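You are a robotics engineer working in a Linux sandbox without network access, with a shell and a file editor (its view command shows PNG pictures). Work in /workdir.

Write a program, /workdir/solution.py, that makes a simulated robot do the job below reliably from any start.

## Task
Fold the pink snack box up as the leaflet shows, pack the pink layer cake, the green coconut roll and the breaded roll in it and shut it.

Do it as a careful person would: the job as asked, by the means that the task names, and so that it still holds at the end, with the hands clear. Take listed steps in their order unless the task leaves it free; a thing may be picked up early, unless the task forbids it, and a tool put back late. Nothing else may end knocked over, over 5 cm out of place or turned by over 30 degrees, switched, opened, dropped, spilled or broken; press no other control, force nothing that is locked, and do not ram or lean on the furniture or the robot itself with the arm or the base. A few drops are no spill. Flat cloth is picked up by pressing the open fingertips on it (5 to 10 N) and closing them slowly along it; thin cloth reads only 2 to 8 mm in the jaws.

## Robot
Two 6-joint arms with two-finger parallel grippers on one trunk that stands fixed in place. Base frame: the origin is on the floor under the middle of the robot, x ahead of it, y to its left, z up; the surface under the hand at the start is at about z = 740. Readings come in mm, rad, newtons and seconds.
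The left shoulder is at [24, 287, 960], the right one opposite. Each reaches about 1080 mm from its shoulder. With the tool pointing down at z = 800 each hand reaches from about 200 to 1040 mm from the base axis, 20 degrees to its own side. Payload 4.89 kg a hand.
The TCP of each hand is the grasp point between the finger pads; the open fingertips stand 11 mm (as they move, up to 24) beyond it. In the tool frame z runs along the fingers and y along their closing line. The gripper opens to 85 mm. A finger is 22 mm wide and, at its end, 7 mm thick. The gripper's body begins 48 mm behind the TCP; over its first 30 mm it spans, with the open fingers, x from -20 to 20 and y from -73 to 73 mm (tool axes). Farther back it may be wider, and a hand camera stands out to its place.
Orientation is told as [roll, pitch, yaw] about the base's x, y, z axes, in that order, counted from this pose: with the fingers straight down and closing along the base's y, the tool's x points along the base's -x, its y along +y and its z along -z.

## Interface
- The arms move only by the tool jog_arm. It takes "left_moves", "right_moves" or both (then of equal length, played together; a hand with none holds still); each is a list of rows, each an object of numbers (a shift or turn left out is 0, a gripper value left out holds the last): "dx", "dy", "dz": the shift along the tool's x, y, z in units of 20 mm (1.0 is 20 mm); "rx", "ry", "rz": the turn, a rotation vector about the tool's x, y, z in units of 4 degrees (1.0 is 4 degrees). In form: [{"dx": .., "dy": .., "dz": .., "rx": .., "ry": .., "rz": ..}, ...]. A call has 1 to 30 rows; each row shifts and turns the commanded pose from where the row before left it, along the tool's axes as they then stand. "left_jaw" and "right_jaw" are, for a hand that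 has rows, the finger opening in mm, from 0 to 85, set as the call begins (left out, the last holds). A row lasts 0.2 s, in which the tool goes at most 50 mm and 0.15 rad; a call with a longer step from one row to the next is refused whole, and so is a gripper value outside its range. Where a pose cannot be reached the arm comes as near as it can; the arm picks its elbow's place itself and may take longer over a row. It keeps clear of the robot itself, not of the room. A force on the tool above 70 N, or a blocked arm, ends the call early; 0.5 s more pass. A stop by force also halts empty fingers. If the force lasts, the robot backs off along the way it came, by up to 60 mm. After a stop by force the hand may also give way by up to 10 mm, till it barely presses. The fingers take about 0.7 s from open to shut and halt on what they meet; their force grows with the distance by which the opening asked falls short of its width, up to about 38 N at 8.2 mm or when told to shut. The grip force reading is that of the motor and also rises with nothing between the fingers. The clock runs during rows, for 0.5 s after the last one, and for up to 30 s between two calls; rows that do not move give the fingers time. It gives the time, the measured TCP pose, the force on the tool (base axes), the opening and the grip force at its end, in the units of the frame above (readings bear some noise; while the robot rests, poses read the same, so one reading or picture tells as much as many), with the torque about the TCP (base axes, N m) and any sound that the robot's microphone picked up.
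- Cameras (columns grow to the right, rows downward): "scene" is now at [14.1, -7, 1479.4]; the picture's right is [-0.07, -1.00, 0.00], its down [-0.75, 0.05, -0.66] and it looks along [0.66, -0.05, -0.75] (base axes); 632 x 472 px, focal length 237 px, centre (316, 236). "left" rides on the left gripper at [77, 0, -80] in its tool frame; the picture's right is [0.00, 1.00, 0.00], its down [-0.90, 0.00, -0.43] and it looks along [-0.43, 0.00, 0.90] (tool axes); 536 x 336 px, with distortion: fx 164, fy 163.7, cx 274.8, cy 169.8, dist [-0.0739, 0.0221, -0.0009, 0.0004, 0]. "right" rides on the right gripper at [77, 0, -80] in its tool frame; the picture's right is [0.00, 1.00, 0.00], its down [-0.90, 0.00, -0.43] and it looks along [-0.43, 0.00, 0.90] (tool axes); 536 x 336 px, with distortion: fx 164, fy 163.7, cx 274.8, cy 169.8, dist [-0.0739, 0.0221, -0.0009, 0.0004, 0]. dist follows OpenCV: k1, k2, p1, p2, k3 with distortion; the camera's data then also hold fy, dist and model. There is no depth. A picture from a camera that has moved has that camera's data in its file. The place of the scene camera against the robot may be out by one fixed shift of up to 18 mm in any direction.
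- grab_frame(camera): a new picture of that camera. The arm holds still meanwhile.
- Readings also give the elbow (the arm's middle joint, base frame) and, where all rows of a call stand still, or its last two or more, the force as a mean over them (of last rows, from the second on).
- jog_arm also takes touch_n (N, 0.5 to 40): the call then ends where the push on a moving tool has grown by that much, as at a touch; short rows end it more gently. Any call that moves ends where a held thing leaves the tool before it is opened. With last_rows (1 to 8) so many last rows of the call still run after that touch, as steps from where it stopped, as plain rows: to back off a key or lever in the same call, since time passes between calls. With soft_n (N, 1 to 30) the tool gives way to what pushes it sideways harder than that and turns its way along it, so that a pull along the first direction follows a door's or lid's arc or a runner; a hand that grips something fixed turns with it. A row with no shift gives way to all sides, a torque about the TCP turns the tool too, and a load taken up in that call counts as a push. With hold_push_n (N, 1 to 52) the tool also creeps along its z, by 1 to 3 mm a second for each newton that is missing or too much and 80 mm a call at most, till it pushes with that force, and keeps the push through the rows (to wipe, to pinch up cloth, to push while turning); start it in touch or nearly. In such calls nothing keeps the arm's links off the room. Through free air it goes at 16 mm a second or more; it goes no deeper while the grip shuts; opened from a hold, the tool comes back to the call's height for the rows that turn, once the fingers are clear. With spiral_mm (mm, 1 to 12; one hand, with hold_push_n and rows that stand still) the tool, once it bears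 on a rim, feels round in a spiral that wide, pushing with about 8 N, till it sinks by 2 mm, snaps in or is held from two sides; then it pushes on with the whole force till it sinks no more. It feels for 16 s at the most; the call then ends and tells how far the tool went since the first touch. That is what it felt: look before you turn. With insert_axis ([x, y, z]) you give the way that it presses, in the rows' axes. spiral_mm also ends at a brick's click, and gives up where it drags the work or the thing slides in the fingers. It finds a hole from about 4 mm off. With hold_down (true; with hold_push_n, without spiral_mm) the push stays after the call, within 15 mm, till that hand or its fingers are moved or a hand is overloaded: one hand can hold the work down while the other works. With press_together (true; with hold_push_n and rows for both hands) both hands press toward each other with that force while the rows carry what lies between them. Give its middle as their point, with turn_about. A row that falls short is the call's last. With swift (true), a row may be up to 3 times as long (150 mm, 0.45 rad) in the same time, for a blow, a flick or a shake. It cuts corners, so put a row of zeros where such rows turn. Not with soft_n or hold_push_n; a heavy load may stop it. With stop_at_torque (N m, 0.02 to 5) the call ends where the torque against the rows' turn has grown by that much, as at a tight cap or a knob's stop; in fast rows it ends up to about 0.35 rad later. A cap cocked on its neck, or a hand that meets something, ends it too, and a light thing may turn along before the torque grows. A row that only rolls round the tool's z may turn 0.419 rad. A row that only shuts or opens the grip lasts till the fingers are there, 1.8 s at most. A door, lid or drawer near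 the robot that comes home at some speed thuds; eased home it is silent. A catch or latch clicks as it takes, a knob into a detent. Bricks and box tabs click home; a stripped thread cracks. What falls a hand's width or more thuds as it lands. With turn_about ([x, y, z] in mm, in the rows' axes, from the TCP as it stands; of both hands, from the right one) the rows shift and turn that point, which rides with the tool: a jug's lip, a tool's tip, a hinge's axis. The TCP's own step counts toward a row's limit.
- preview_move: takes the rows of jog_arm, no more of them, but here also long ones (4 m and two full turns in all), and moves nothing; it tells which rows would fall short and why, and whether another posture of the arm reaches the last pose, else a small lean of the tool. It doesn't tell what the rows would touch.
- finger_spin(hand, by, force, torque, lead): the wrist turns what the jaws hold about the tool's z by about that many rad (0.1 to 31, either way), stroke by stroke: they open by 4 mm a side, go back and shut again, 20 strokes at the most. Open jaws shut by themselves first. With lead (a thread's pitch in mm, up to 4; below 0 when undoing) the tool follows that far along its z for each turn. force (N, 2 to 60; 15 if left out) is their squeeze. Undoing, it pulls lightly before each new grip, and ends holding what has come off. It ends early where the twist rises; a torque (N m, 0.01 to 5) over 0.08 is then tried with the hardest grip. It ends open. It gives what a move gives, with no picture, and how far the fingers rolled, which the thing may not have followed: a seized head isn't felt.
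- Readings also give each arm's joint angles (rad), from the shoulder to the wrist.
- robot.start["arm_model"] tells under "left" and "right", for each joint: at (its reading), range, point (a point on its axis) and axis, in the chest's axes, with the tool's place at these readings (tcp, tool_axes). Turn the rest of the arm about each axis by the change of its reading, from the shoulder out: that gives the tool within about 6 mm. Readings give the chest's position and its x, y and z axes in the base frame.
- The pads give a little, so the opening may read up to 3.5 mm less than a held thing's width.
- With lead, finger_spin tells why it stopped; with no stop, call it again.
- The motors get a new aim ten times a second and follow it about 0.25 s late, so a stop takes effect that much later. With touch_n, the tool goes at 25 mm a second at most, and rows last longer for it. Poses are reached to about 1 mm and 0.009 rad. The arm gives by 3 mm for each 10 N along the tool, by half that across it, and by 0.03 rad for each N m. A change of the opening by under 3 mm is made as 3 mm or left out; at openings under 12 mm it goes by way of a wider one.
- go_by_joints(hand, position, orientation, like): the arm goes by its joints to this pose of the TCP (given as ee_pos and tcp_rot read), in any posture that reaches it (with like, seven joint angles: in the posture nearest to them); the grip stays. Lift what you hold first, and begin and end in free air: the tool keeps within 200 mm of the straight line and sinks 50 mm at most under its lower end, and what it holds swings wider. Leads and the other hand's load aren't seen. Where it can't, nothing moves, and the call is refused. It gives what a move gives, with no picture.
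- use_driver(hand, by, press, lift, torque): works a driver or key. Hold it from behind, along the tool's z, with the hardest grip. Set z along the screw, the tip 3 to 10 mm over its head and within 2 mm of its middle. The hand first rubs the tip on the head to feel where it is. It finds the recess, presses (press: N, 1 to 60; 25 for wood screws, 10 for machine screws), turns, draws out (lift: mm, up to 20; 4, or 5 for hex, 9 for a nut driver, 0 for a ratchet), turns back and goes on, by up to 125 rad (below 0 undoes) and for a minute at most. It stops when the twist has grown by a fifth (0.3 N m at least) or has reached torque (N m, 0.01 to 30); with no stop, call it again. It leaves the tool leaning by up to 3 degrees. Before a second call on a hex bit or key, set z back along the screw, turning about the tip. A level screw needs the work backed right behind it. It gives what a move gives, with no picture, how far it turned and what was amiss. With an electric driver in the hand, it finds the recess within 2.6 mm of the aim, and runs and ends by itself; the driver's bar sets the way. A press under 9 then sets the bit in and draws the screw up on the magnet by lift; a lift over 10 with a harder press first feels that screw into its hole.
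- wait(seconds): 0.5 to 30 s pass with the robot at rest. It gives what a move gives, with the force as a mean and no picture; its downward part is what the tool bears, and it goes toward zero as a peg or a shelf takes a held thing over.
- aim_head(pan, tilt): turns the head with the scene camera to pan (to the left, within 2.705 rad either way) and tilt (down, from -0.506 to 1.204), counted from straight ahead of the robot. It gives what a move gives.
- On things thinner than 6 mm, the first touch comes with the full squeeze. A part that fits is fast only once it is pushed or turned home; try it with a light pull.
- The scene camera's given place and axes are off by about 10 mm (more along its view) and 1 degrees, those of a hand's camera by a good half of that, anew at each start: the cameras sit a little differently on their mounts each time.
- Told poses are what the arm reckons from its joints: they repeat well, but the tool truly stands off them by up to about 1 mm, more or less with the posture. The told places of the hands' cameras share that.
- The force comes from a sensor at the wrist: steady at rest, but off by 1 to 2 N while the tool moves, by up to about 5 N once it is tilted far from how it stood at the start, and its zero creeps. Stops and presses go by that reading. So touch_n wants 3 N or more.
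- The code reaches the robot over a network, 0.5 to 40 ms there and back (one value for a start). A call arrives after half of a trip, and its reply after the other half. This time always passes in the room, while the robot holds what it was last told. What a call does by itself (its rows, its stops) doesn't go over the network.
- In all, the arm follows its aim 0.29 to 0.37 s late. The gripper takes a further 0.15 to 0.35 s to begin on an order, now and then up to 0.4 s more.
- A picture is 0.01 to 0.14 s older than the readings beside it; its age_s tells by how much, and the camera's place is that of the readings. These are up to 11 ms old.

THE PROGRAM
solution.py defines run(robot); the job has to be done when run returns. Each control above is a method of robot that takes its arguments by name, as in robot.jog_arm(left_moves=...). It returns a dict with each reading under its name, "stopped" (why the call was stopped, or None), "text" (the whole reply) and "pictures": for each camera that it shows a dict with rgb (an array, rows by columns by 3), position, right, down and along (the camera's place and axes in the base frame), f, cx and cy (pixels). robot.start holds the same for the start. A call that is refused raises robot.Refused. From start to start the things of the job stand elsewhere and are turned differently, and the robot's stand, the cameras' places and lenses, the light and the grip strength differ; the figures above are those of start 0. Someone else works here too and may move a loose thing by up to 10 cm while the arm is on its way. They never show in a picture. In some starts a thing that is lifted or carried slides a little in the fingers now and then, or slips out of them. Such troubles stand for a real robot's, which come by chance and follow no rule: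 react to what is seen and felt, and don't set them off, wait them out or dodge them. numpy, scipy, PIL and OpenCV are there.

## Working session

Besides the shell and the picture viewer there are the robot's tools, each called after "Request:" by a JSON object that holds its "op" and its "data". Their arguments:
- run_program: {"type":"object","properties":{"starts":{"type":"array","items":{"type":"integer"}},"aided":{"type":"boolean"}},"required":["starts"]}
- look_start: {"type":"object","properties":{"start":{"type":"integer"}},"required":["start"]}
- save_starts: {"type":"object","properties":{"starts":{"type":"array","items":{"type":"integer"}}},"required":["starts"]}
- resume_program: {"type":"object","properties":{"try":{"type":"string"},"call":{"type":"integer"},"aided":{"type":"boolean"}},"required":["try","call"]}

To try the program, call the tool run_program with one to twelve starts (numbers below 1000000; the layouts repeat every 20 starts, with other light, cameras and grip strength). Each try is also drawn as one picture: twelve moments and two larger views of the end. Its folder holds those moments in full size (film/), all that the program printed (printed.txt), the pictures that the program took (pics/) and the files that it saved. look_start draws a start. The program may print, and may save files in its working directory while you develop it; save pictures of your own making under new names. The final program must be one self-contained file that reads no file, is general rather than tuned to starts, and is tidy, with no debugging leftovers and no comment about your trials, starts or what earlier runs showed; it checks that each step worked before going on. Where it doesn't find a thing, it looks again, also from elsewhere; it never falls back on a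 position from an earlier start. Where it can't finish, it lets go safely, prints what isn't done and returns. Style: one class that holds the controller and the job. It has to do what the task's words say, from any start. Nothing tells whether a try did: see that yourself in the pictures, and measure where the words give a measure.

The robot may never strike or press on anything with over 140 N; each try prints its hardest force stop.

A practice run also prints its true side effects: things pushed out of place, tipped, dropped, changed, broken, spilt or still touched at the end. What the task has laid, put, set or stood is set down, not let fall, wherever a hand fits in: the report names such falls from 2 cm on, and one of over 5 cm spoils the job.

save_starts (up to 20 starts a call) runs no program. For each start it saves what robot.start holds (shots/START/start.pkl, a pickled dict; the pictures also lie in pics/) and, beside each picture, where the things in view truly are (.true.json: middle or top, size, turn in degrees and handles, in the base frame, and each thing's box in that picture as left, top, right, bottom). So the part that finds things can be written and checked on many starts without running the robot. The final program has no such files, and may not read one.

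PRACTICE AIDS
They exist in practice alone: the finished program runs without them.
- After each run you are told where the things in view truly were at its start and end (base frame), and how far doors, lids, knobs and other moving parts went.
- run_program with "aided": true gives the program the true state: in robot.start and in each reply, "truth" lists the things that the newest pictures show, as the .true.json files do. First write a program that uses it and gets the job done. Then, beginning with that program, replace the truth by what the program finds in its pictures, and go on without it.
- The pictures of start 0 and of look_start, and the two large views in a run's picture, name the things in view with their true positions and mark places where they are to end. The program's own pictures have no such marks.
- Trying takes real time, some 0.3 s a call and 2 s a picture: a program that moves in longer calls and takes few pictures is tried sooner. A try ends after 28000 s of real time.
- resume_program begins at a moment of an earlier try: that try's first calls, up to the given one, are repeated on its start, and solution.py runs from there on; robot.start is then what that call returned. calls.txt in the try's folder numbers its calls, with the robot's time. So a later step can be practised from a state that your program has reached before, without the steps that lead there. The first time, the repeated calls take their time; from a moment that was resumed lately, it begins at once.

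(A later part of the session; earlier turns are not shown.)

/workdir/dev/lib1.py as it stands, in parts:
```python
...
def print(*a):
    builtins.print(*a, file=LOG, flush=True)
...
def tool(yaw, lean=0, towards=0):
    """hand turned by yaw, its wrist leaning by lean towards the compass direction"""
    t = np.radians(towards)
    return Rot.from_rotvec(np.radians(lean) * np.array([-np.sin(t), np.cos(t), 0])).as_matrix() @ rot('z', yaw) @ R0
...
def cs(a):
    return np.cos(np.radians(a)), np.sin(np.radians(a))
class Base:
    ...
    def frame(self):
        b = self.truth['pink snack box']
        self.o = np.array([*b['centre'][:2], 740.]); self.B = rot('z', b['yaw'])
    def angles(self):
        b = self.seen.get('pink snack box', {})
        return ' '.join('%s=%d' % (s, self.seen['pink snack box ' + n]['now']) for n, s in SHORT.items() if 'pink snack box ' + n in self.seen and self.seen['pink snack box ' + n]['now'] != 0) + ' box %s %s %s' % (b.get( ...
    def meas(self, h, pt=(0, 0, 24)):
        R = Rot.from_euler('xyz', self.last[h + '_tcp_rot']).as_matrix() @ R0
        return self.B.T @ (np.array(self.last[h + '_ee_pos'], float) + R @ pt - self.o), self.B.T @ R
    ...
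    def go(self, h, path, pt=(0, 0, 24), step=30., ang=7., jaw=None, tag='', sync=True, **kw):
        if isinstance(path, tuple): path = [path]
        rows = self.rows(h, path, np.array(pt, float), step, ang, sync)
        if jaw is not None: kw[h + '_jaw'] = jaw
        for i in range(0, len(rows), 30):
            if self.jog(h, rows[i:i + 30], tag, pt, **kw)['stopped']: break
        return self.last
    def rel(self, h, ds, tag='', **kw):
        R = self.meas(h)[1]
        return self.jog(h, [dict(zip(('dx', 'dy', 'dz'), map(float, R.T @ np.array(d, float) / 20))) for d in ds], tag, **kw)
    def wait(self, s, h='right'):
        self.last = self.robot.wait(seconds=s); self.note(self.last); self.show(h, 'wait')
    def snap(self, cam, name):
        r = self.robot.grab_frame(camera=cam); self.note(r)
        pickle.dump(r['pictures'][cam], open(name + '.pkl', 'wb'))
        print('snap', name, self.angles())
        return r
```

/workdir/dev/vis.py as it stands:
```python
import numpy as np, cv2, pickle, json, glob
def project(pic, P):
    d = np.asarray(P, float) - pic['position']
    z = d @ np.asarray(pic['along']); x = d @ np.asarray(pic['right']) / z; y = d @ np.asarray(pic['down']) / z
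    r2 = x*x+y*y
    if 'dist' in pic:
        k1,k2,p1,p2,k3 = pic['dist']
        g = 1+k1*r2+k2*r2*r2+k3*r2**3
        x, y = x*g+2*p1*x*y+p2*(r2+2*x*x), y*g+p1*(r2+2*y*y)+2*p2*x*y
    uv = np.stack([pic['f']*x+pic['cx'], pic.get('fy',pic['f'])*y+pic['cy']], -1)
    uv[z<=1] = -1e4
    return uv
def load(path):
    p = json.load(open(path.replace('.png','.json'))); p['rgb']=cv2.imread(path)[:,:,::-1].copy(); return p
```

```bash
cd /workdir && dev/pr
```

```text
/workdir/runs/009_start0
4.3 l [ 9.1 47.6 12.4] Fl [ 0.6 0.6 -0.2] Fr [-0.3 0. 0.4] w 0.0 box [639, 79, 741.0] 4.0 0 
6.5 l [10.5 48.3 8.9] Fl [-5.3 -0.1 23.8] Fr [-0.2 0.2 0.3] w 0.0 box [640, 79, 741.0] 4.0 0 
11.0 r [-141.6 -19.7 3.9] Fl [-3.7 -0.3 23. ] Fr [-0.1 0.2 0.8] w 0.0 box [640, 79, 741.0] 4.0 0 
11.9 r [-141. -20.1 0.1] Fl [-3.6 -0.1 23.3] Fr [-0.2 -0.4 0.6] w 0.0 box [640, 79, 741.0] 4.0 0 
12.8 r [-136.1 -19.8 0.6] Fl [-3.6 -0. 23.4] Fr [-0.3 0.7 -0.6] w 0.0 box [640, 79, 741.0] 4.0 0 
13.7 r [-134.5 -19.9 0.2] Fl [-3.3 -0.2 23. ] Fr [-1.4 1. -0.7] w 0.0 box [640, 79, 741.0] 4.0 0 
14.6 r [-134.2 -20.2 0.3] Fl [-2.1 -0.2 22.9] Fr [-6.8 -1.1 0.3] w 0.0 box [641, 79, 741.0] 4.0 0 
15.5 r [-133.1 -20.2 0.3] Fl [ 0. 0. 22.4] Fr [-8.2 -1.1 1.2] w 0.0 box [642, 80, 741.0] 4.0 0 
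16.4 r [-132.4 -20.5 0. ] Fl [ 1.1 0. 22. ] Fr [-9. -1.3 1.4] w 0.0 box [642, 80, 741.0] 5.0 0 
17.4 a2 r [-132.3 -20.3 0.8] Fl [ 1.4 0.1 22.1] Fr [-7.2 -1.3 0. ] w 0.0 LS=0 box [643, 80, 741.0] 5.0 0 
18.3 a5 r [-131.9 -20.4 3.1] Fl [ 1.9 0.2 22.2] Fr [-6.7 -0.9 -1.3] w 0.0 LS=3 box [643, 80, 741.0] 5.0 0 
19.2 a10 r [-131.4 -20. 7.2] Fl [ 2.3 0. 22. ] Fr [-6.7 0.5 -1.6] w 0.0 LS=6 box [643, 80, 741.0] 5.0 0 
20.1 a15 r [-128. -19.8 12.2] Fl [ 1.7 0.2 22.3] Fr [-1. 0.1 0.5] w 0.0 LS=0 box [643, 80, 741.0] 5.0 0 
21.0 a20 r [-127.3 -20.1 15.3] Fl [ 1.7 0.2 22.2] Fr [-0.5 0.3 0.5] w 0.0 LS=0 box [643, 80, 741.0] 5.0 0 
22.1 a30 r [-123.4 -20.2 22.6] Fl [ 1.8 0.2 22.4] Fr [-0.4 0. 0.1] w 0.0 LS=0 box [643, 80, 741.0] 5.0 0 
23.3 a40 r [-119.6 -19.9 29.1] Fl [ 1.6 0.3 22.2] Fr [ 0.2 0.7 -0.5] w 0.0 LS=0 box [643, 80, 741.0] 5.0 0 
24.4 a50 r [-114.9 -19.7 34.7] Fl [ 1.7 0.1 22.3] Fr [-0.2 0.2 -0.4] w 0.0 LS=0 box [643, 80, 741.0] 5.0 0 
25.5 a60 r [-109. -19.5 39. ] Fl [ 2. -0. 22.1] Fr [-0.8 0.7 -0.8] w 0.0 LS=0 box [643, 80, 741.0] 5.0 0 
snap r0 LS=0 box [643, 80, 741.0] 5.0 0
snap l0 LS=0 box [643, 80, 741.0] 5.0 0
27.9 r [-144.2 -19.9 50.1] Fl [ 1.6 -0. 22.6] Fr [-0.1 0.2 -0.2] w 0.0 LS=0 box [643, 80, 741.0] 5.0 0 
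30.4 wait r [-155.3 -20. 50.3] Fl [ 1.7 0.3 22.2] Fr [-0.1 0.2 0. ] w 0.0 LS=0 box [643, 80, 741.0] 5.0 0 
41.0 wait r [-155.3 -20. 50.3] Fl [ 1.8 -0. 22.1] Fr [0. 0.3 0. ] w 0.0 LS=0 box [643, 80, 741.0] 5.0 0 
71.5 wait r [-155.3 -20. 50.3] Fl [ 1.5 0.2 22.3] Fr [0. 0.2 0. ] w 0.0 LS=0 box [643, 80, 741.0] 5.0 0 
```

```bash
cd /workdir && cat dev/lib1.py > solution.py; cat >> solution.py <<'EOF'
def run(robot):
    b = Base(robot)
    L = tool(-90, 35, 90)
    b.go('left', [([10, 48, 120], L), ([10, 48, 12], L)], jaw=0)
    b.go('left', ([10, 48, 3], L), step=2)
    R = tool(0, 30, 180); w = 0
    pt = np.array([-11, 0, 24])
    b.go('right', [([-152, -100, 150], R), ([-152, -30, 60], R), ([-152, -30, -6], R), ([-130, -30, -6], R)], jaw=w, pt=pt, step=15)
    def P(a, r=42):
        c, s = cs(a)
        return ([-86.6 - r * c - 1.5*s, -30, 1.5 + r * s - 1.5*c], tool(0, 30, 180))
    prev = -5
    for a in (10, 30, 50, 70, 90, 100, 110, 120, 130):
        b.go('right', [P(t) for t in np.arange(prev, a + .1, 5)], pt=pt, step=5, tag='a%d' % a, sync=False)
        b.wait(.5)
        prev = max(a - 50, -10)
        b.go('right', [P(t) for t in np.arange(a, prev - .1, -5)], pt=pt, step=5, tag='back', sync=False)
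        b.wait(2)
    b.wait(10); b.wait(30); b.wait(30)
    b.snap('right', 'r0'); b.snap('left', 'l0')
EOF
```

```text
(no output)
```

Request:
{"op": "run_program", "data": {"starts": [19], "aided": true}}

```text
start 19: the program ran to its end; ended at 169 s after 45 calls; force stops 0; side effects: kue box is still touched; kue box left side is still touched; picture: runs/010_start19/film.png
truly, at the start (base frame, mm): pink snack box middle [595.0, 20.0, 741.0], turned 2.0 degrees; pink layer cake middle [575.0, -220.0, 754.0], turned -97.0 degrees; pink snack box inside top [595.0, 21.0, 743.0], turned 2.0 degrees; green coconut roll middle [650.0, -224.0, 755.0], turned -93.0 degrees; breaded roll middle [725.0, -228.0, 755.0], turned -89.0 degrees; pink snack box back wall middle [591.0, 111.0, 741.0], turned to -0.0 degrees (shut 90.0, open 0.0); pink snack box left back ear middle [480.0, 106.0, 741.0], turned to 0.0 degrees (shut 90.0, open 0.0); pink snack box lid middle [588.0, 198.0, 741.0], turned to -0.0 degrees (shut 90.0, open 0.0); steel cake dish middle [650.0, -224.0, 744.0], turned -93.0 degrees; pink snack box left lid wing middle [487.0, 196.0, 741.0], turned to 0.0 degrees (shut 90.0, open 0.0); pink snack box left side middle [483.0, 15.0, 741.0], turned to -0.0 degrees (shut 90.0, open 0.0); square bamboo tray middle [638.0, -480.0, 751.0], turned -90.0 degrees; pink snack box right back ear middle [703.0, 115.0, 741.0], turned to 0.0 degrees (shut 90.0, open 0.0); pink snack box lid flap middle [584.0, 280.0, 741.0], turned to 0.0 degrees (shut 90.0, open 0.0); pink snack box right lid wing middle [688.0, 205.0, 741.0], turned to 0.0 degrees (shut 90.0, open 0.0); pink snack box inner wall middle [601.0, -128.0, 741.0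], turned to -0.0 degrees (shut 90.0, open 0.0)
truly, at the end (base frame, mm): pink snack box middle [599.0, 19.0, 741.0], turned 6.0 degrees; pink layer cake middle [575.0, -220.0, 754.0], turned -97.0 degrees; green coconut roll middle [650.0, -224.0, 755.0], turned -93.0 degrees; breaded roll middle [725.0, -228.0, 755.0], turned -89.0 degrees; pink snack box back wall middle [591.0, 111.0, 741.0], turned to 0.0 degrees (shut 90.0, open 0.0); pink snack box left side middle [505.0, 10.0, 765.0], turned to 71.4 degrees (shut 90.0, open 0.0); pink snack box left front ear middle [514.0, -82.0, 765.0], turned to -0.0 degrees (shut 90.0, open 0.0); pink snack box right back ear middle [702.0, 121.0, 742.0], turned to 1.3 degrees (shut 90.0, open 0.0); pink snack box left back ear middle [497.0, 101.0, 765.0], turned to 1.3 degrees (shut 90.0, open 0.0); pink snack box lid middle [582.0, 197.0, 741.0], turned to -0.0 degrees (shut 90.0, open 0.0); pink snack box right side middle [711.0, 30.0, 742.0], turned to 0.0 degrees (shut 90.0, open 0.0); pink snack box right lid wing middle [682.0, 210.0, 741.0], turned to 0.0 degrees (shut 90.0, open 0.0); pink snack box front wall middle [608.0, -72.0, 742.0], turned to -0.0 degrees (shut 90.0, open 0.0); pink snack box left lid wing middle [482.0, 190.0, 741.0], turned to -0.0 degrees (shut 90.0, open 0.0); pink snack box wall top middle [611.0, -100.0, 741.0], turned to 0.0 degrees (shut 90.0, open 0.0); pink snack box inner wall middle [614.0, -128.0, 741.0], turned to 0.0 degrees (shut 90.0, open 0.0)
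truly, parts that move: pink snack box back wall turns from 90 (shut) to 0 (open) degrees: -0 at the start, -0 to 5.7 on the way, 0 at the end; pink snack box left back ear turns from 90 (shut) to 0 (open) degrees: 0 at the start, 0 to 4.2 on the way, 1.3 at the end; pink snack box lid turns from 90 (shut) to 0 (open) degrees: -0 at the start, -0 to -0 on the way, -0 at the end; pink snack box left lid wing turns from 90 (shut) to 0 (open) degrees: 0 at the start, 0 to 0 on the way, -0 at the end; pink snack box left side turns from 90 (shut) to 0 (open) degrees: -0 at the start, -0 to 121.1 on the way, 71.4 at the end; pink snack box right back ear turns from 90 (shut) to 0 (open) degrees: 0 at the start, 0 to 5.4 on the way, 1.3 at the end; pink snack box lid flap turns from 90 (shut) to 0 (open) degrees: 0 at the start, 0 to 0 on the way, 0 at the end; pink snack box right lid wing turns from 90 (shut) to 0 (open) degrees: 0 at the start, 0 to 0 on the way, 0 at the end
```

```bash
cd /workdir && dev/pr | sed 's/Fl \[[^]]*\]//'
```

```text
/workdir/runs/010_start19
4.2 l [10.6 47.8 11.9]  Fr [-0.3 0. 0. ] w 0.0 box [595, 20, 741.0] 2.0 0 
5.9 l [10.4 47.8 8.3]  Fr [-0.3 0.1 0. ] w 0.0 box [595, 20, 741.0] 2.0 0 
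12.5 r [-151.8 -29.8 34. ]  Fr [-1.4 0.5 -1.3] w 0.0 box [595, 20, 741.0] 2.0 0 
14.1 r [-131. -30.1 -6.2]  Fr [-4.7 -0.7 -1.5] w 0.0 LS=0 box [596, 20, 741.0] 3.0 0 
15.5 a10 r [-129.1 -30.1 6.9]  Fr [-4. 0.3 -3.5] w 0.0 BW=2 LS=11 LBE=2 RBE=2 box [597, 20, 745.0] 3.0 3 
16.6 wait r [-138.6 -30.1 1.6]  Fr [-4.1 0.3 -3.6] w 0.0 BW=2 LS=11 LBE=2 RBE=2 box [597, 20, 745.0] 3.0 3 
18.2 back r [-129.2 -30. -6.5]  Fr [-3.8 0.5 -1.4] w 0.0 LS=2 LBE=1 RBE=1 box [597, 20, 741.0] 3.0 0 
20.7 wait r [-138.6 -30.1 -12.1]  Fr [-2.6 0.5 -1.5] w 0.0 LS=2 LBE=1 RBE=1 box [597, 20, 741.0] 3.0 0 
23.1 a30 r [-125.4 -30.2 21.2]  Fr [-5.5 0.1 -3.8] w 0.0 BW=5 LS=22 LBE=4 RBE=5 box [598, 19, 748.0] 4.0 6 
24.1 wait r [-134.7 -30.4 15.9]  Fr [-5.4 -0.3 -3.5] w 0.0 BW=5 LS=22 LBE=4 RBE=5 box [598, 19, 748.0] 4.0 6 
26.6 back r [-128. -30.4 -6.9]  Fr [-1.3 0.4 -1.2] w 0.0 LS=8 LBE=1 RBE=1 box [597, 19, 741.0] 4.0 0 
29.1 wait r [-137.6 -30.4 -12.4]  Fr [-1.4 0.3 -1.1] w 0.0 LS=8 LBE=1 RBE=1 box [597, 19, 741.0] 4.0 0 
32.3 a50 r [-115.8 -30.5 32.1]  Fr [-4.8 0.1 -2.9] w 0.0 BW=1 LS=43 LBE=1 RBE=1 box [599, 19, 743.0] 5.0 1 
33.3 wait r [-125.2 -30.5 26.9]  Fr [-4.4 -0.6 -2.9] w 0.0 BW=1 LS=43 LBE=1 RBE=1 box [599, 19, 743.0] 5.0 1 
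36.1 back r [-128.6 -29.9 0.1]  Fr [-1.3 0.4 -1.4] w 0.0 LS=20 LBE=1 RBE=1 box [599, 19, 741.0] 5.0 0 
38.7 wait r [-138.1 -30.1 -5.3]  Fr [-1.5 0.4 -1.4] w 0.0 LS=20 LBE=1 RBE=1 box [599, 19, 741.0] 5.0 0 
42.3 a70 r [-103.6 -30. 40.7]  Fr [-4.2 0.9 -2.4] w 0.0 LS=61 LBE=1 RBE=1 box [599, 19, 741.0] 5.0 0 
43.3 wait r [-113.1 -30. 35.3]  Fr [-3.9 0.7 -2.5] w 0.0 LS=61 LBE=1 RBE=1 box [599, 19, 741.0] 5.0 0 
46.1 back r [-126.6 -29.8 15. ]  Fr [-1.3 0.6 -1.1] w 0.0 LS=30 LBE=1 RBE=1 box [599, 19, 741.0] 5.0 0 
48.6 wait r [-136.1 -29.8 9.4]  Fr [-1.2 0.4 -1. ] w 0.0 LS=30 LBE=1 RBE=1 box [599, 19, 741.0] 5.0 0 
52.3 a90 r [-89. -29.6 43.7]  Fr [-4.8 0.7 -0.3] w 0.0 LS=80 LBE=1 RBE=1 box [599, 19, 741.0] 5.0 0 
53.3 wait r [-98.4 -29.6 38.1]  Fr [-4.9 0.6 -0.2] w 0.0 LS=80 LBE=1 RBE=1 box [599, 19, 741.0] 5.0 0 
56.1 back r [-120.1 -29.4 27.3]  Fr [-1.5 0.5 -1.2] w 0.0 LS=41 LBE=1 RBE=1 box [599, 19, 741.0] 5.0 0 
58.7 wait r [-129.5 -29.5 21.8]  Fr [-1.4 0.3 -1.1] w 0.0 LS=41 LBE=1 RBE=1 box [599, 19, 741.0] 5.0 0 
61.9 a100 r [-81.5 -30.1 43.7]  Fr [-4.5 -0.1 0.6] w 0.0 LS=90 LBE=1 RBE=1 box [599, 19, 741.0] 5.0 0 
62.9 wait r [-91. -30.1 38.2]  Fr [-4.4 0.1 0.4] w 0.0 LS=90 LBE=1 RBE=1 box [599, 19, 741.0] 5.0 0 
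65.7 back r [-115. -29.8 33.1]  Fr [-1. 0.6 -1.2] w 0.0 LS=47 LBE=1 RBE=1 box [599, 19, 741.0] 5.0 0 
68.3 wait r [-124.5 -29.9 27.5]  Fr [-1.3 0.5 -1.1] w 0.0 LS=47 LBE=1 RBE=1 box [599, 19, 741.0] 5.0 0 
71.5 a110 r [-74.5 -29.5 42.5]  Fr [-3.7 0.4 0.3] w 0.0 LS=100 LBE=1 RBE=1 box [599, 19, 741.0] 5.0 0 
72.5 wait r [-84.1 -29.7 36.7]  Fr [-3.4 0.3 0.2] w 0.0 LS=100 LBE=1 RBE=1 box [599, 19, 741.0] 5.0 0 
75.3 back r [-109.3 -29.6 37.6]  Fr [-1.3 0.3 -1. ] w 0.0 LS=54 LBE=1 RBE=1 box [599, 19, 741.0] 5.0 0 
77.8 wait r [-118.9 -29.6 31.6]  Fr [-1.5 0.3 -1.3] w 0.0 LS=54 LBE=1 RBE=1 box [599, 19, 741.0] 5.0 0 
81.1 a120 r [-67.9 -30. 39.6]  Fr [-3.7 1.4 1. ] w 0.0 LS=110 LBE=1 RBE=1 box [599, 19, 741.0] 5.0 0 
82.1 wait r [-77.4 -30.1 34. ]  Fr [-3.5 1.1 0.7] w 0.0 LS=110 LBE=1 RBE=1 box [599, 19, 741.0] 5.0 0 
84.9 back r [-102.8 -30. 40.4]  Fr [-1.4 0.6 -1.2] w 0.0 LS=62 LBE=1 RBE=1 box [599, 19, 741.0] 5.0 0 
87.4 wait r [-112.4 -30.1 35.1]  Fr [-1.6 0.3 -1.5] w 0.0 LS=62 LBE=1 RBE=1 box [599, 19, 741.0] 5.0 0 
90.7 a130 r [-61.2 -30.3 35.6]  Fr [-3. 0.4 1.1] w 0.0 LS=121 LBE=1 RBE=1 box [599, 19, 741.0] 5.0 0 
91.7 wait r [-71. -30.2 29.7]  Fr [-2.9 0.1 0.7] w 0.0 LS=121 LBE=1 RBE=1 box [599, 19, 741.0] 5.0 0 
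94.5 back r [-96.1 -30. 42.6]  Fr [-1.5 0.6 -1.5] w 0.0 LS=71 LBE=1 RBE=1 box [599, 19, 741.0] 5.0 0 
97.0 wait r [-105.5 -30. 37.1]  Fr [-1.5 0.9 -1.6] w 0.0 LS=71 LBE=1 RBE=1 box [599, 19, 741.0] 6.0 0 
107.5 wait r [-105.5 -30.1 37.1]  Fr [-1.7 0.7 -1.3] w 0.0 LS=71 LBE=1 RBE=1 box [599, 19, 741.0] 6.0 0 
138.1 wait r [-105.5 -30.1 37.1]  Fr [-1.9 0.5 -1.7] w 0.0 LS=71 LBE=1 RBE=1 box [599, 19, 741.0] 6.0 0 
168.6 wait r [-105.5 -30.1 37.1]  Fr [-1.7 0.8 -1.7] w 0.0 LS=71 LBE=1 RBE=1 box [599, 19, 741.0] 6.0 0 
snap r0 LS=71 LBE=1 RBE=1 box [599, 19, 741.0] 6.0 0
snap l0 LS=71 LBE=1 RBE=1 box [599, 19, 741.0] 6.0 0
```

```bash
cd /workdir && cat dev/lib1.py > solution.py; cat >> solution.py <<'EOF'
def run(robot):
    b = Base(robot)
    pt = np.array([-11, 0, 24])
    def P(a, r=42):
        c, s = cs(a)
        return ([-86.6 - r * c - 1.5*s, -30, 1.5 + r * s - 1.5*c], tool(0, 0, 180))
    prev = 70
    show = b.show
    b.show = lambda *a: None
    for a in (125, 135, 145, 155, 165, 175, 182, 182, 182):
        b.go('right', [P(t) for t in np.linspace(prev, a, 20)], pt=pt, step=5, tag='a%d' % a, sync=False)
        b.wait(.5); show('right', 'a%d' % a, pt)
        prev = 55
        b.go('right', [P(t) for t in np.linspace(a, prev, 20)], pt=pt, step=5, tag='back', sync=False)
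        b.wait(2); show('right', 'back', pt)
    b.show = show
    b.wait(10); b.wait(30); b.wait(30)
    b.snap('right', 'r0'); b.snap('left', 'l0')
EOF
```

```text
(no output)
```

Request:
{"op": "resume_program", "data": {"try": "010_start19", "call": 41, "aided": true}}

```text
start 19: the program ran to its end; ended at 295 s after 41 calls; force stops 0; side effects: kue box is still touched; picture: runs/011_start19/film.png
truly, at the start (base frame, mm): pink snack box middle [595.0, 20.0, 741.0], turned 2.0 degrees; pink layer cake middle [575.0, -220.0, 754.0], turned -97.0 degrees; pink snack box inside top [595.0, 21.0, 743.0], turned 2.0 degrees; green coconut roll middle [650.0, -224.0, 755.0], turned -93.0 degrees; breaded roll middle [725.0, -228.0, 755.0], turned -89.0 degrees; pink snack box back wall middle [591.0, 111.0, 741.0], turned to -0.0 degrees (shut 90.0, open 0.0); pink snack box left back ear middle [480.0, 106.0, 741.0], turned to 0.0 degrees (shut 90.0, open 0.0); pink snack box lid middle [588.0, 198.0, 741.0], turned to -0.0 degrees (shut 90.0, open 0.0); steel cake dish middle [650.0, -224.0, 744.0], turned -93.0 degrees; pink snack box left lid wing middle [487.0, 196.0, 741.0], turned to 0.0 degrees (shut 90.0, open 0.0); pink snack box left side middle [483.0, 15.0, 741.0], turned to -0.0 degrees (shut 90.0, open 0.0); square bamboo tray middle [638.0, -480.0, 751.0], turned -90.0 degrees; pink snack box right back ear middle [703.0, 115.0, 741.0], turned to 0.0 degrees (shut 90.0, open 0.0); pink snack box lid flap middle [584.0, 280.0, 741.0], turned to 0.0 degrees (shut 90.0, open 0.0); pink snack box right lid wing middle [688.0, 205.0, 741.0], turned to 0.0 degrees (shut 90.0, open 0.0); pink snack box inner wall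 middle [601.0, -128.0, 741.0], turned to -0.0 degrees (shut 90.0, open 0.0)
truly, at the end (base frame, mm): pink snack box middle [601.0, 20.0, 741.0], turned 7.0 degrees; pink layer cake middle [575.0, -220.0, 754.0], turned -97.0 degrees; green coconut roll middle [650.0, -224.0, 755.0], turned -93.0 degrees; pink snack box back wall middle [590.0, 111.0, 742.0], turned to 0.0 degrees (shut 90.0, open 0.0); pink snack box left side middle [518.0, 10.0, 767.0], turned to 96.6 degrees (shut 90.0, open 0.0); pink snack box left front ear middle [507.0, -76.0, 769.0], turned to -44.8 degrees (shut 90.0, open 0.0); pink snack box right back ear middle [701.0, 123.0, 742.0], turned to 1.3 degrees (shut 90.0, open 0.0); pink snack box left back ear middle [488.0, 90.0, 769.0], turned to -44.8 degrees (shut 90.0, open 0.0); pink snack box lid middle [580.0, 197.0, 742.0], turned to -0.0 degrees (shut 90.0, open 0.0); pink snack box right side middle [711.0, 33.0, 742.0], turned to 0.0 degrees (shut 90.0, open 0.0); pink snack box front wall middle [611.0, -72.0, 742.0], turned to 0.1 degrees (shut 90.0, open 0.0); pink snack box right lid wing middle [679.0, 211.0, 742.0], turned to 0.0 degrees (shut 90.0, open 0.0); pink snack box wall top middle [615.0, -100.0, 742.0], turned to -0.0 degrees (shut 90.0, open 0.0); pink snack box left lid wing middle [480.0, 188.0, 742.0], turned to -0.0 degrees (shut 90.0, open 0.0); pink snack box inner wall middle [618.0, -128.0, 742.0], turned to -0.0 degrees (shut 90.0, open 0.0); pink snack box right front ear middle [722.0, -59.0, 742.0], turned to -0.0 degrees (shut 90.0, open 0.0)
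truly, parts that move: pink snack box back wall turns from 90 (shut) to 0 (open) degrees: -0 at the start, -0 to 5.7 on the way, 0 at the end; pink snack box left back ear turns from 90 (shut) to 0 (open) degrees: 0 at the start, -78.9 to 4.2 on the way, -44.8 at the end; pink snack box lid turns from 90 (shut) to 0 (open) degrees: -0 at the start, -0 to -0 on the way, -0 at the end; pink snack box left lid wing turns from 90 (shut) to 0 (open) degrees: 0 at the start, 0 to 0 on the way, -0 at the end; pink snack box left side turns from 90 (shut) to 0 (open) degrees: -0 at the start, -0 to 162.1 on the way, 96.6 at the end; pink snack box right back ear turns from 90 (shut) to 0 (open) degrees: 0 at the start, 0 to 5.4 on the way, 1.3 at the end; pink snack box lid flap turns from 90 (shut) to 0 (open) degrees: 0 at the start, 0 to 0 on the way, 0 at the end; pink snack box right lid wing turns from 90 (shut) to 0 (open) degrees: 0 at the start, 0 to 0 on the way, 0 at the end
```

```bash
cd /workdir && dev/pr | sed 's/Fl \[[^]]*\]//'
```

```text
/workdir/runs/011_start19
114.0 a125 r [-63.6 -29.8 37.1]  Fr [-1.8 -0.3 1. ] w 0.0 LS=124 LBE=1 RBE=1 box [599, 19, 741.0] 6.0 0 
121.1 back r [-111.6 -29.8 35. ]  Fr [0.2 0.5 0. ] w 0.0 LS=70 LBE=1 RBE=1 box [599, 19, 741.0] 6.0 0 
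126.8 a135 r [-57.5 -29.8 33. ]  Fr [-2.1 1.4 1.6] w 0.0 LS=134 RBE=1 box [600, 19, 741.0] 6.0 0 
133.9 back r [-111.5 -29.3 35.6]  Fr [-0.2 0.3 0.2] w 0.0 LS=75 RBE=1 box [600, 19, 741.0] 6.0 0 
139.6 a145 r [-53.6 -29.4 28.9]  Fr [-5.3 -0.1 5.3] w 0.0 LS=141 LBE=-14 RBE=1 LFE=-14 box [600, 19, 741.0] 6.0 0 
146.7 back r [-111.2 -30. 35.4]  Fr [ 0.5 0.3 -0.1] w 0.0 LS=80 LBE=-1 RBE=1 LFE=-1 box [600, 19, 741.0] 6.0 0 
152.4 a155 r [-49.1 -29.7 24.3]  Fr [-6.7 -1.1 10.3] w 0.0 LS=148 LBE=-35 RBE=1 LFE=-35 FW=0 box [600, 20, 741.0] 6.0 0 
159.5 back r [-111.1 -29.5 34.8]  Fr [0.1 0.5 0.2] w 0.0 LS=84 LBE=-15 RBE=1 LFE=-15 FW=0 box [600, 20, 741.0] 6.0 0 
165.2 a165 r [-46.3 -29.6 17.6]  Fr [-5. -0.7 8.9] w 0.0 LS=158 LBE=-70 RBE=1 LFE=-71 FW=0 box [601, 20, 741.0] 6.0 0 
172.3 back r [-110.9 -29.9 35. ]  Fr [0.2 0.1 0.3] w 0.0 LS=89 LBE=-34 RBE=1 LFE=-34 FW=0 box [600, 20, 741.0] 6.0 0 
178.0 a175 r [-46. -29.8 15.3]  Fr [-10.2 -3.6 20.9] w 0.0 LS=161 LBE=-78 RBE=1 LFE=-78 FW=0 box [601, 20, 741.0] 6.0 0 
185.1 back r [-110.9 -29.2 35.1]  Fr [0. 0.4 0.3] w 0.0 LS=93 LBE=-40 RBE=1 LFE=-40 FW=0 box [601, 20, 741.0] 6.0 0 
190.8 a182 r [-45.4 -29.4 14.9]  Fr [-15. -5.3 33. ] w 0.0 LS=162 LBE=-78 RBE=1 LFE=-78 FW=0 box [601, 20, 741.0] 6.0 0 
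197.9 back r [-111.3 -30.1 35.2]  Fr [ 0.1 0.6 -0.1] w 0.0 LS=95 LBE=-43 RBE=1 LFE=-43 FW=0 box [601, 20, 741.0] 6.0 0 
203.6 a182 r [-45.4 -29.5 15. ]  Fr [-14.6 -2.6 32.2] w 0.0 LS=162 LBE=-78 RBE=1 LFE=-78 FW=0 box [601, 20, 741.0] 6.0 0 
210.7 back r [-111.4 -29.7 35.5]  Fr [-0.1 0.4 0.2] w 0.0 LS=96 LBE=-44 RBE=1 LFE=-44 FW=0 box [601, 20, 741.0] 7.0 0 
216.3 a182 r [-45.5 -29.5 14.8]  Fr [-14.5 -2.6 32.2] w 0.0 LS=162 LBE=-78 RBE=1 LFE=-78 FW=0 box [601, 20, 741.0] 7.0 0 
223.5 back r [-111.5 -29.8 35.7]  Fr [-0. 0.5 0.2] w 0.0 LS=96 LBE=-44 RBE=1 LFE=-44 FW=0 box [601, 20, 741.0] 7.0 0 
234.0 wait r [-122.5 -29.8 35.7]  Fr [-0.2 0.6 0.3] w 0.0 LS=96 LBE=-44 RBE=1 LFE=-44 FW=0 box [601, 20, 741.0] 7.0 0 
264.5 wait r [-122.5 -29.8 35.7]  Fr [ 0. 0.4 -0.1] w 0.0 LS=96 LBE=-44 RBE=1 LFE=-44 FW=0 box [601, 20, 741.0] 7.0 0 
295.0 wait r [-122.5 -29.8 35.7]  Fr [0. 0.2 0. ] w 0.0 LS=96 LBE=-44 RBE=1 LFE=-44 FW=0 box [601, 20, 741.0] 7.0 0 
snap r0 LS=96 LBE=-44 RBE=1 LFE=-44 FW=0 box [601, 20, 741.0] 7.0 0
snap l0 LS=96 LBE=-44 RBE=1 LFE=-44 FW=0 box [601, 20, 741.0] 7.0 0
```

```bash
cd /workdir && python3 -c "
import sys; sys.path.insert(0,'dev')
from vis import *
k=2.5; outs=[]
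for n,run,c in (('g1','003',(600,-80,820)),('g2','003',(600,-80,820)),('g3','003',(600,-80,820))):
  p=pickle.load(open('runs/%s_start0/%s.pkl'%(run,n),'rb'))
  z,x=np.meshgrid(np.arange(290,-40,-1/k),np.arange(-110,110,1/k),indexing='ij')
  P=np.stack([c[0]+x,c[1]+0*x,c[2]+z],-1)
  uv=project(p,P).astype(np.float32)
  im=cv2.remap(p['rgb'],uv[...,0],uv[...,1],cv2.INTER_CUBIC)
  out=(255*(im[:,:,::-1]/255.)**.5).astype(np.uint8).copy()
  for t in range(-100,101,20):
    X=int((t+110)*k); cv2.putText(out,str(t),(X-10,820),0,.35,(0,0,255))
    for s in range(-20,290,20): cv2.circle(out,(X,int((290-s)*k)),1,(0,255,255),-1)
  for s in range(-20,290,20): cv2.putText(out,str(s),(0,int((290-s)*k)+4),0,.35,(0,0,255))
  outs.append(out)
cv2.imwrite('v/b.png',np.hstack(outs))
"
cat dev/lib1.py > solution.py; cat >> solution.py <<'EOF'
def run(robot):
    b = Base(robot)
    L = tool(-90, 35, 90)
    b.go('left', [([-25, 5, 120], L), ([-25, 5, 12], L)], jaw=30)
    b.go('left', ([-25, 5, -3], L), step=2)
    R = tool(0, 15, -90); w = 0
    pt = np.array([11, 0, 24])
    b.go('right', [([145, -150, 150], R), ([145, -10, 60], R), ([145, -10, 4], R)], jaw=w, pt=pt)
    b.go('right', ([141, -10, 0.3], R), pt=pt)
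    for x in (136, 132, 128, 125):
        b.go('right', ([x, -10, 0.3], R), pt=pt, sync=False)
    for a, r in ((5, 39), (10, 39), (15, 41), (20, 43), (30, 45), (40, 46), (50, 47)):
        c, s = cs(a)
        b.go('right', ([86.6 + r * c + s, -10, 1.3 + 47 * s - c], R), pt=pt, sync=False, step=5, tag='a%d' % a)
    b.go('right', ([145, -10, 38], R), pt=pt, step=5)
    b.go('right', ([140, -10, 3], R), pt=pt, step=5)
    def P(a, r=42):
        c, s = cs(a)
        return ([86.6 + max(r * c, 50 * c) + 1.5*s, -10 - a / 5, 1.5 + (r if a > 60 else 30) * s - 1.5*c], R)
    prev = 15
    show = b.show
    b.show = lambda *a: None
    for a, t in ((135, .5), (135, 3), (135, 10), (135, 30), (135, 30)):
        b.go('right', [P(t) for t in np.linspace(prev, a, 12)], pt=pt, step=9, tag='a%d' % a, sync=False)
        b.wait(t); show('right', 'a%d' % a, pt)
        prev = 55
        b.go('right', [P(t) for t in np.linspace(a, prev, 8)], pt=pt, step=9, tag='back', sync=False)
        b.wait(1); show('right', 'back', pt)
    b.snap('right', 'r0'); b.snap('left', 'l0')
EOF
```

```text
(no output)
```

View /workdir/v/b.png

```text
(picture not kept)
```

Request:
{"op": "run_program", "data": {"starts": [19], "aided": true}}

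```text
start 19: the program ran to its end; ended at 141 s after 39 calls; force stops 0; side effects: kue box is still touched; picture: runs/012_start19/film.png
truly, at the start (base frame, mm): pink snack box middle [595.0, 20.0, 741.0], turned 2.0 degrees; pink layer cake middle [575.0, -220.0, 754.0], turned -97.0 degrees; pink snack box inside top [595.0, 21.0, 743.0], turned 2.0 degrees; green coconut roll middle [650.0, -224.0, 755.0], turned -93.0 degrees; breaded roll middle [725.0, -228.0, 755.0], turned -89.0 degrees; pink snack box back wall middle [591.0, 111.0, 741.0], turned to -0.0 degrees (shut 90.0, open 0.0); pink snack box left back ear middle [480.0, 106.0, 741.0], turned to 0.0 degrees (shut 90.0, open 0.0); pink snack box lid middle [588.0, 198.0, 741.0], turned to -0.0 degrees (shut 90.0, open 0.0); steel cake dish middle [650.0, -224.0, 744.0], turned -93.0 degrees; pink snack box left lid wing middle [487.0, 196.0, 741.0], turned to 0.0 degrees (shut 90.0, open 0.0); pink snack box left side middle [483.0, 15.0, 741.0], turned to -0.0 degrees (shut 90.0, open 0.0); square bamboo tray middle [638.0, -480.0, 751.0], turned -90.0 degrees; pink snack box right back ear middle [703.0, 115.0, 741.0], turned to 0.0 degrees (shut 90.0, open 0.0); pink snack box lid flap middle [584.0, 280.0, 741.0], turned to 0.0 degrees (shut 90.0, open 0.0); pink snack box right lid wing middle [688.0, 205.0, 741.0], turned to 0.0 degrees (shut 90.0, open 0.0); pink snack box inner wall middle [601.0, -128.0, 741.0], turned to -0.0 degrees (shut 90.0, open 0.0)
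truly, at the end (base frame, mm): pink snack box middle [593.0, 19.0, 741.0], turned 0.0 degrees; pink layer cake middle [575.0, -220.0, 754.0], turned -97.0 degrees; pink snack box inside top [593.0, 21.0, 743.0], turned 0.0 degrees; green coconut roll middle [650.0, -224.0, 755.0], turned -93.0 degrees; breaded roll middle [725.0, -228.0, 755.0], turned -89.0 degrees; pink snack box right side middle [705.0, 20.0, 742.0], turned to 0.4 degrees (shut 90.0, open 0.0); pink snack box back wall middle [593.0, 111.0, 741.0], turned to 0.0 degrees (shut 90.0, open 0.0); pink snack box right front ear middle [705.0, -73.0, 742.0], turned to 0.1 degrees (shut 90.0, open 0.0); pink snack box left side middle [481.0, 18.0, 742.0], turned to 0.0 degrees (shut 90.0, open 0.0); pink snack box front wall middle [594.0, -73.0, 742.0], turned to 0.0 degrees (shut 90.0, open 0.0); pink snack box left back ear middle [481.0, 110.0, 742.0], turned to 0.0 degrees (shut 90.0, open 0.0); pink snack box right back ear middle [704.0, 111.0, 742.0], turned to 0.0 degrees (shut 90.0, open 0.0); pink snack box wall top middle [594.0, -101.0, 742.0], turned to -0.0 degrees (shut 90.0, open 0.0); pink snack box left front ear middle [482.0, -74.0, 742.0], turned to 0.0 degrees (shut 90.0, open 0.0); pink snack box lid middle [592.0, 197.0, 742.0], turned to -0.0 degrees (shut 90.0, open 0.0); pink snack box inner wall middle [594.0, -129.0, 742.0], turned to -0.0 degrees (shut 90.0, open 0.0)
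truly, parts that move: pink snack box back wall turns from 90 (shut) to 0 (open) degrees: -0 at the start, -0 to -0 on the way, 0 at the end; pink snack box left back ear turns from 90 (shut) to 0 (open) degrees: 0 at the start, 0 to 0 on the way, 0 at the end; pink snack box lid turns from 90 (shut) to 0 (open) degrees: -0 at the start, -0 to -0 on the way, -0 at the end; pink snack box left lid wing turns from 90 (shut) to 0 (open) degrees: 0 at the start, 0 to 0 on the way, 0 at the end; pink snack box left side turns from 90 (shut) to 0 (open) degrees: -0 at the start, -0 to -0 on the way, 0 at the end; pink snack box right back ear turns from 90 (shut) to 0 (open) degrees: 0 at the start, 0 to 0 on the way, 0 at the end; pink snack box lid flap turns from 90 (shut) to 0 (open) degrees: 0 at the start, 0 to 0 on the way, 0 at the end; pink snack box right lid wing turns from 90 (shut) to 0 (open) degrees: 0 at the start, 0 to 0 on the way, 0 at the end
```

```bash
cd /workdir && dev/pr
```

```text
/workdir/runs/012_start19
4.2 l [-24.6 4. 12.3] Fl [-0.3 -0.2 1.4] Fr [-0.4 0. 0.1] w 29.6 box [595, 20, 741.0] 2.0 0 
6.5 l [-24.4 4.8 7.8] Fl [-3.4 -3.3 28.3] Fr [-0.5 0. -0.1] w 30.4 box [595, 20, 741.0] 2.0 0 
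10.7 r [144.7 -10. 4.1] Fl [-3.2 -2.3 29. ] Fr [ 0.2 -0.7 0.1] w 0.0 box [595, 20, 741.0] 2.0 0 
11.7 r [141. -11. 1.] Fl [-3.1 -2.9 28.4] Fr [ 1.1 -1.3 1.5] w 0.0 box [595, 20, 741.0] 2.0 0 
12.5 r [136.4 -10.6 1. ] Fl [-3.1 -2.7 28.3] Fr [ 4. -0.9 0.9] w 0.0 box [595, 20, 741.0] 2.0 0 
13.3 r [136.3 -10.8 1.7] Fl [-4. -2.5 29.3] Fr [12. 0.9 -0.1] w 0.0 RS=0 box [595, 20, 741.0] 2.0 0 
14.1 r [133.4 -11.4 2. ] Fl [-7.5 1. 29.9] Fr [15.3 -0.8 0. ] w 0.0 RS=0 box [592, 20, 741.0] 2.0 0 
14.9 r [130.8 -11.6 1.9] Fl [-9.9 2.7 29.9] Fr [17.5 -1.3 1.2] w 0.0 RFE=0 box [590, 20, 741.0] 1.0 0 
15.8 a5 r [130.1 -11.4 5.6] Fl [-9.3 2.6 29.2] Fr [14.5 -1.6 -0.2] w 0.0 RS=2 RFE=0 box [590, 20, 741.0] 1.0 0 
17.4 a10 r [125.8 -10.8 7.7] Fl [-9.4 2.7 29.9] Fr [-0.1 -0.8 0. ] w 0.0 RS=0 RFE=0 box [590, 20, 741.0] 1.0 0 
18.3 a15 r [127.1 -10.2 12. ] Fl [-8.7 2.2 28.8] Fr [ 0.1 -0.8 0.1] w 0.0 RS=0 RFE=0 box [590, 20, 741.0] 1.0 0 
19.1 a20 r [127.6 -10.6 16.2] Fl [-8.6 2.3 29.3] Fr [-0.2 -0.5 -0.2] w 0.0 RS=0 RFE=0 box [590, 20, 741.0] 1.0 0 
20.1 a30 r [126.8 -10.5 23.5] Fl [-8.2 2. 28.7] Fr [ 0.1 -1.1 -0.3] w 0.0 RS=0 RFE=0 box [590, 20, 741.0] 1.0 0 
21.1 a40 r [122.7 -10.1 30.4] Fl [-7.8 2.1 28.7] Fr [ 0.3 -0.7 -0.4] w 0.0 RS=0 RFE=0 box [590, 20, 741.0] 1.0 0 
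22.1 a50 r [118.4 -10. 36.6] Fl [-7.9 1.7 29.2] Fr [ 0.1 -0.5 -0.2] w 0.0 RS=0 RFE=0 box [590, 20, 741.0] 1.0 0 
24.0 r [144.1 -10.2 37.8] Fl [-7.9 1.9 29. ] Fr [-0.1 -0.9 0.1] w 0.0 RS=0 RFE=0 box [591, 20, 741.0] 1.0 0 
26.2 r [140.4 -9.5 3. ] Fl [-7.5 1.8 29. ] Fr [-0.2 -0.7 0.3] w 0.0 RS=0 RFE=0 box [591, 20, 741.0] 1.0 0 
30.8 a135 r [ 58.7 -37.4 31.7] Fl [-6.9 1.5 29. ] Fr [ 0.4 -0.3 -0.3] w 0.0 RS=0 RFE=0 box [591, 20, 741.0] 1.0 0 
35.2 back r [116.6 -21.3 24.8] Fl [-6.3 1.4 28.7] Fr [-0.1 -0.7 0.1] w 0.0 RS=0 RFE=0 box [591, 20, 741.0] 1.0 0 
41.9 a135 r [ 58.9 -37. 31.3] Fl [-5.7 1.1 28.5] Fr [ 0.1 -0.2 -0.1] w 0.0 RS=0 RFE=0 box [591, 19, 741.0] 1.0 0 
46.3 back r [117.1 -21.1 24.6] Fl [-5.2 1.1 28.3] Fr [-0.1 -0.7 0.2] w 0.0 RS=0 RFE=0 box [591, 19, 741.0] 1.0 0 
60.2 a135 r [ 58.8 -37.7 31.6] Fl [-4.1 0.3 28.4] Fr [ 0.1 -0.4 0.2] w 0.0 RS=0 RFE=0 box [592, 19, 741.0] 1.0 0 
64.5 back r [117.1 -21.1 24.6] Fl [-4. 0.4 28.5] Fr [-0.3 -0.7 0.4] w 0.0 RS=0 RFE=0 box [592, 19, 741.0] 1.0 0 
98.3 a135 r [ 58.9 -38.1 31.2] Fl [-2.9 0.2 28.1] Fr [ 0.4 -0.3 -0.3] w 0.0 RS=0 RFE=0 box [592, 19, 741.0] 0.0 0 
102.6 back r [118.1 -21.4 24.2] Fl [-3. 0. 28.3] Fr [-0.5 -0.9 0.1] w 0.0 RS=0 RFE=0 box [593, 19, 741.0] 0.0 0 
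136.3 a135 r [ 59.1 -37.7 31.5] Fl [-2.6 -0.3 27.9] Fr [ 0.3 -0.5 -0.3] w 0.0 RS=0 RFE=0 box [593, 19, 741.0] 0.0 0 
140.7 back r [117.6 -22.2 24.5] Fl [-2.9 -0.3 27.9] Fr [-0.2 -0.7 -0.1] w 0.0 RS=0 RFE=0 box [593, 19, 741.0] 0.0 0 
snap r0 RS=0 RFE=0 box [593, 19, 741.0] 0.0 0
snap l0 RS=0 RFE=0 box [593, 19, 741.0] 0.0 0
```

```bash
cd /workdir && sed -i "s/'%s=%d'/'%s=%.1f'/; s/\['now'\] != 0)/['now'] and abs(self.seen['pink snack box ' + n]['now']) > .15)/" dev/lib1.py && cat dev/lib1.py > solution.py; cat >> solution.py <<'EOF'
def run(robot):
    b = Base(robot)
    show = b.show
    b.show = lambda *a: None
    for a in (0, 10, 20, 30, 40, 50):
        R = tool(88, a, 178)
        pt = np.array([0, -42.5, 11])
        b.go('right', [([-95, -340, 60], R), ([-95, -340, 8], R)], jaw=85, pt=pt)
        b.go('right', ([-95, -340, -6], R), step=1, touch_n=3, pt=pt)
        b.rel('right', [[0, 0, -1]])
        print(a, b.meas('right', pt)[0], b.last['right_force'])
        b.rel('right', [[0, 0, 30]])
    L = tool(-90, 35, 90)
    b.go('left', [([-25, 5, 120], L), ([-25, 5, 12], L)], jaw=30)
    b.go('left', ([-25, 5, -3], L), step=2)
    b.go('right', ([-95, -340, 150], None))
    for lean in (0, 3, -3):
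        R = tool(0, lean, 0); w = 0
        pt = np.array([11, 0, 24])
        z = max(0, 22 * cs(lean)[1]) - .5
        b.go('right', [([145, -10, 60], R), ([145, -10, 4], R)], jaw=w, pt=pt)
        b.frame()
        b.go('right', ([141, -10, z], R), pt=pt); show('right', 'lean %d' % lean, pt)
        b.go('right', ([132, -10, z], R), pt=pt, sync=False, step=2); show('right', '', pt)
        for i in range(10):
            b.rel('right', [[-.1, 0, 1]] + [[0,0,0]]*2); show('right', '', pt)
            print('      ', b.last['right_mean force'], b.last['right_tcp_rot'])
        b.rel('right', [[0, 0, 10]] * 2)
EOF
```

```text
(no output)
```

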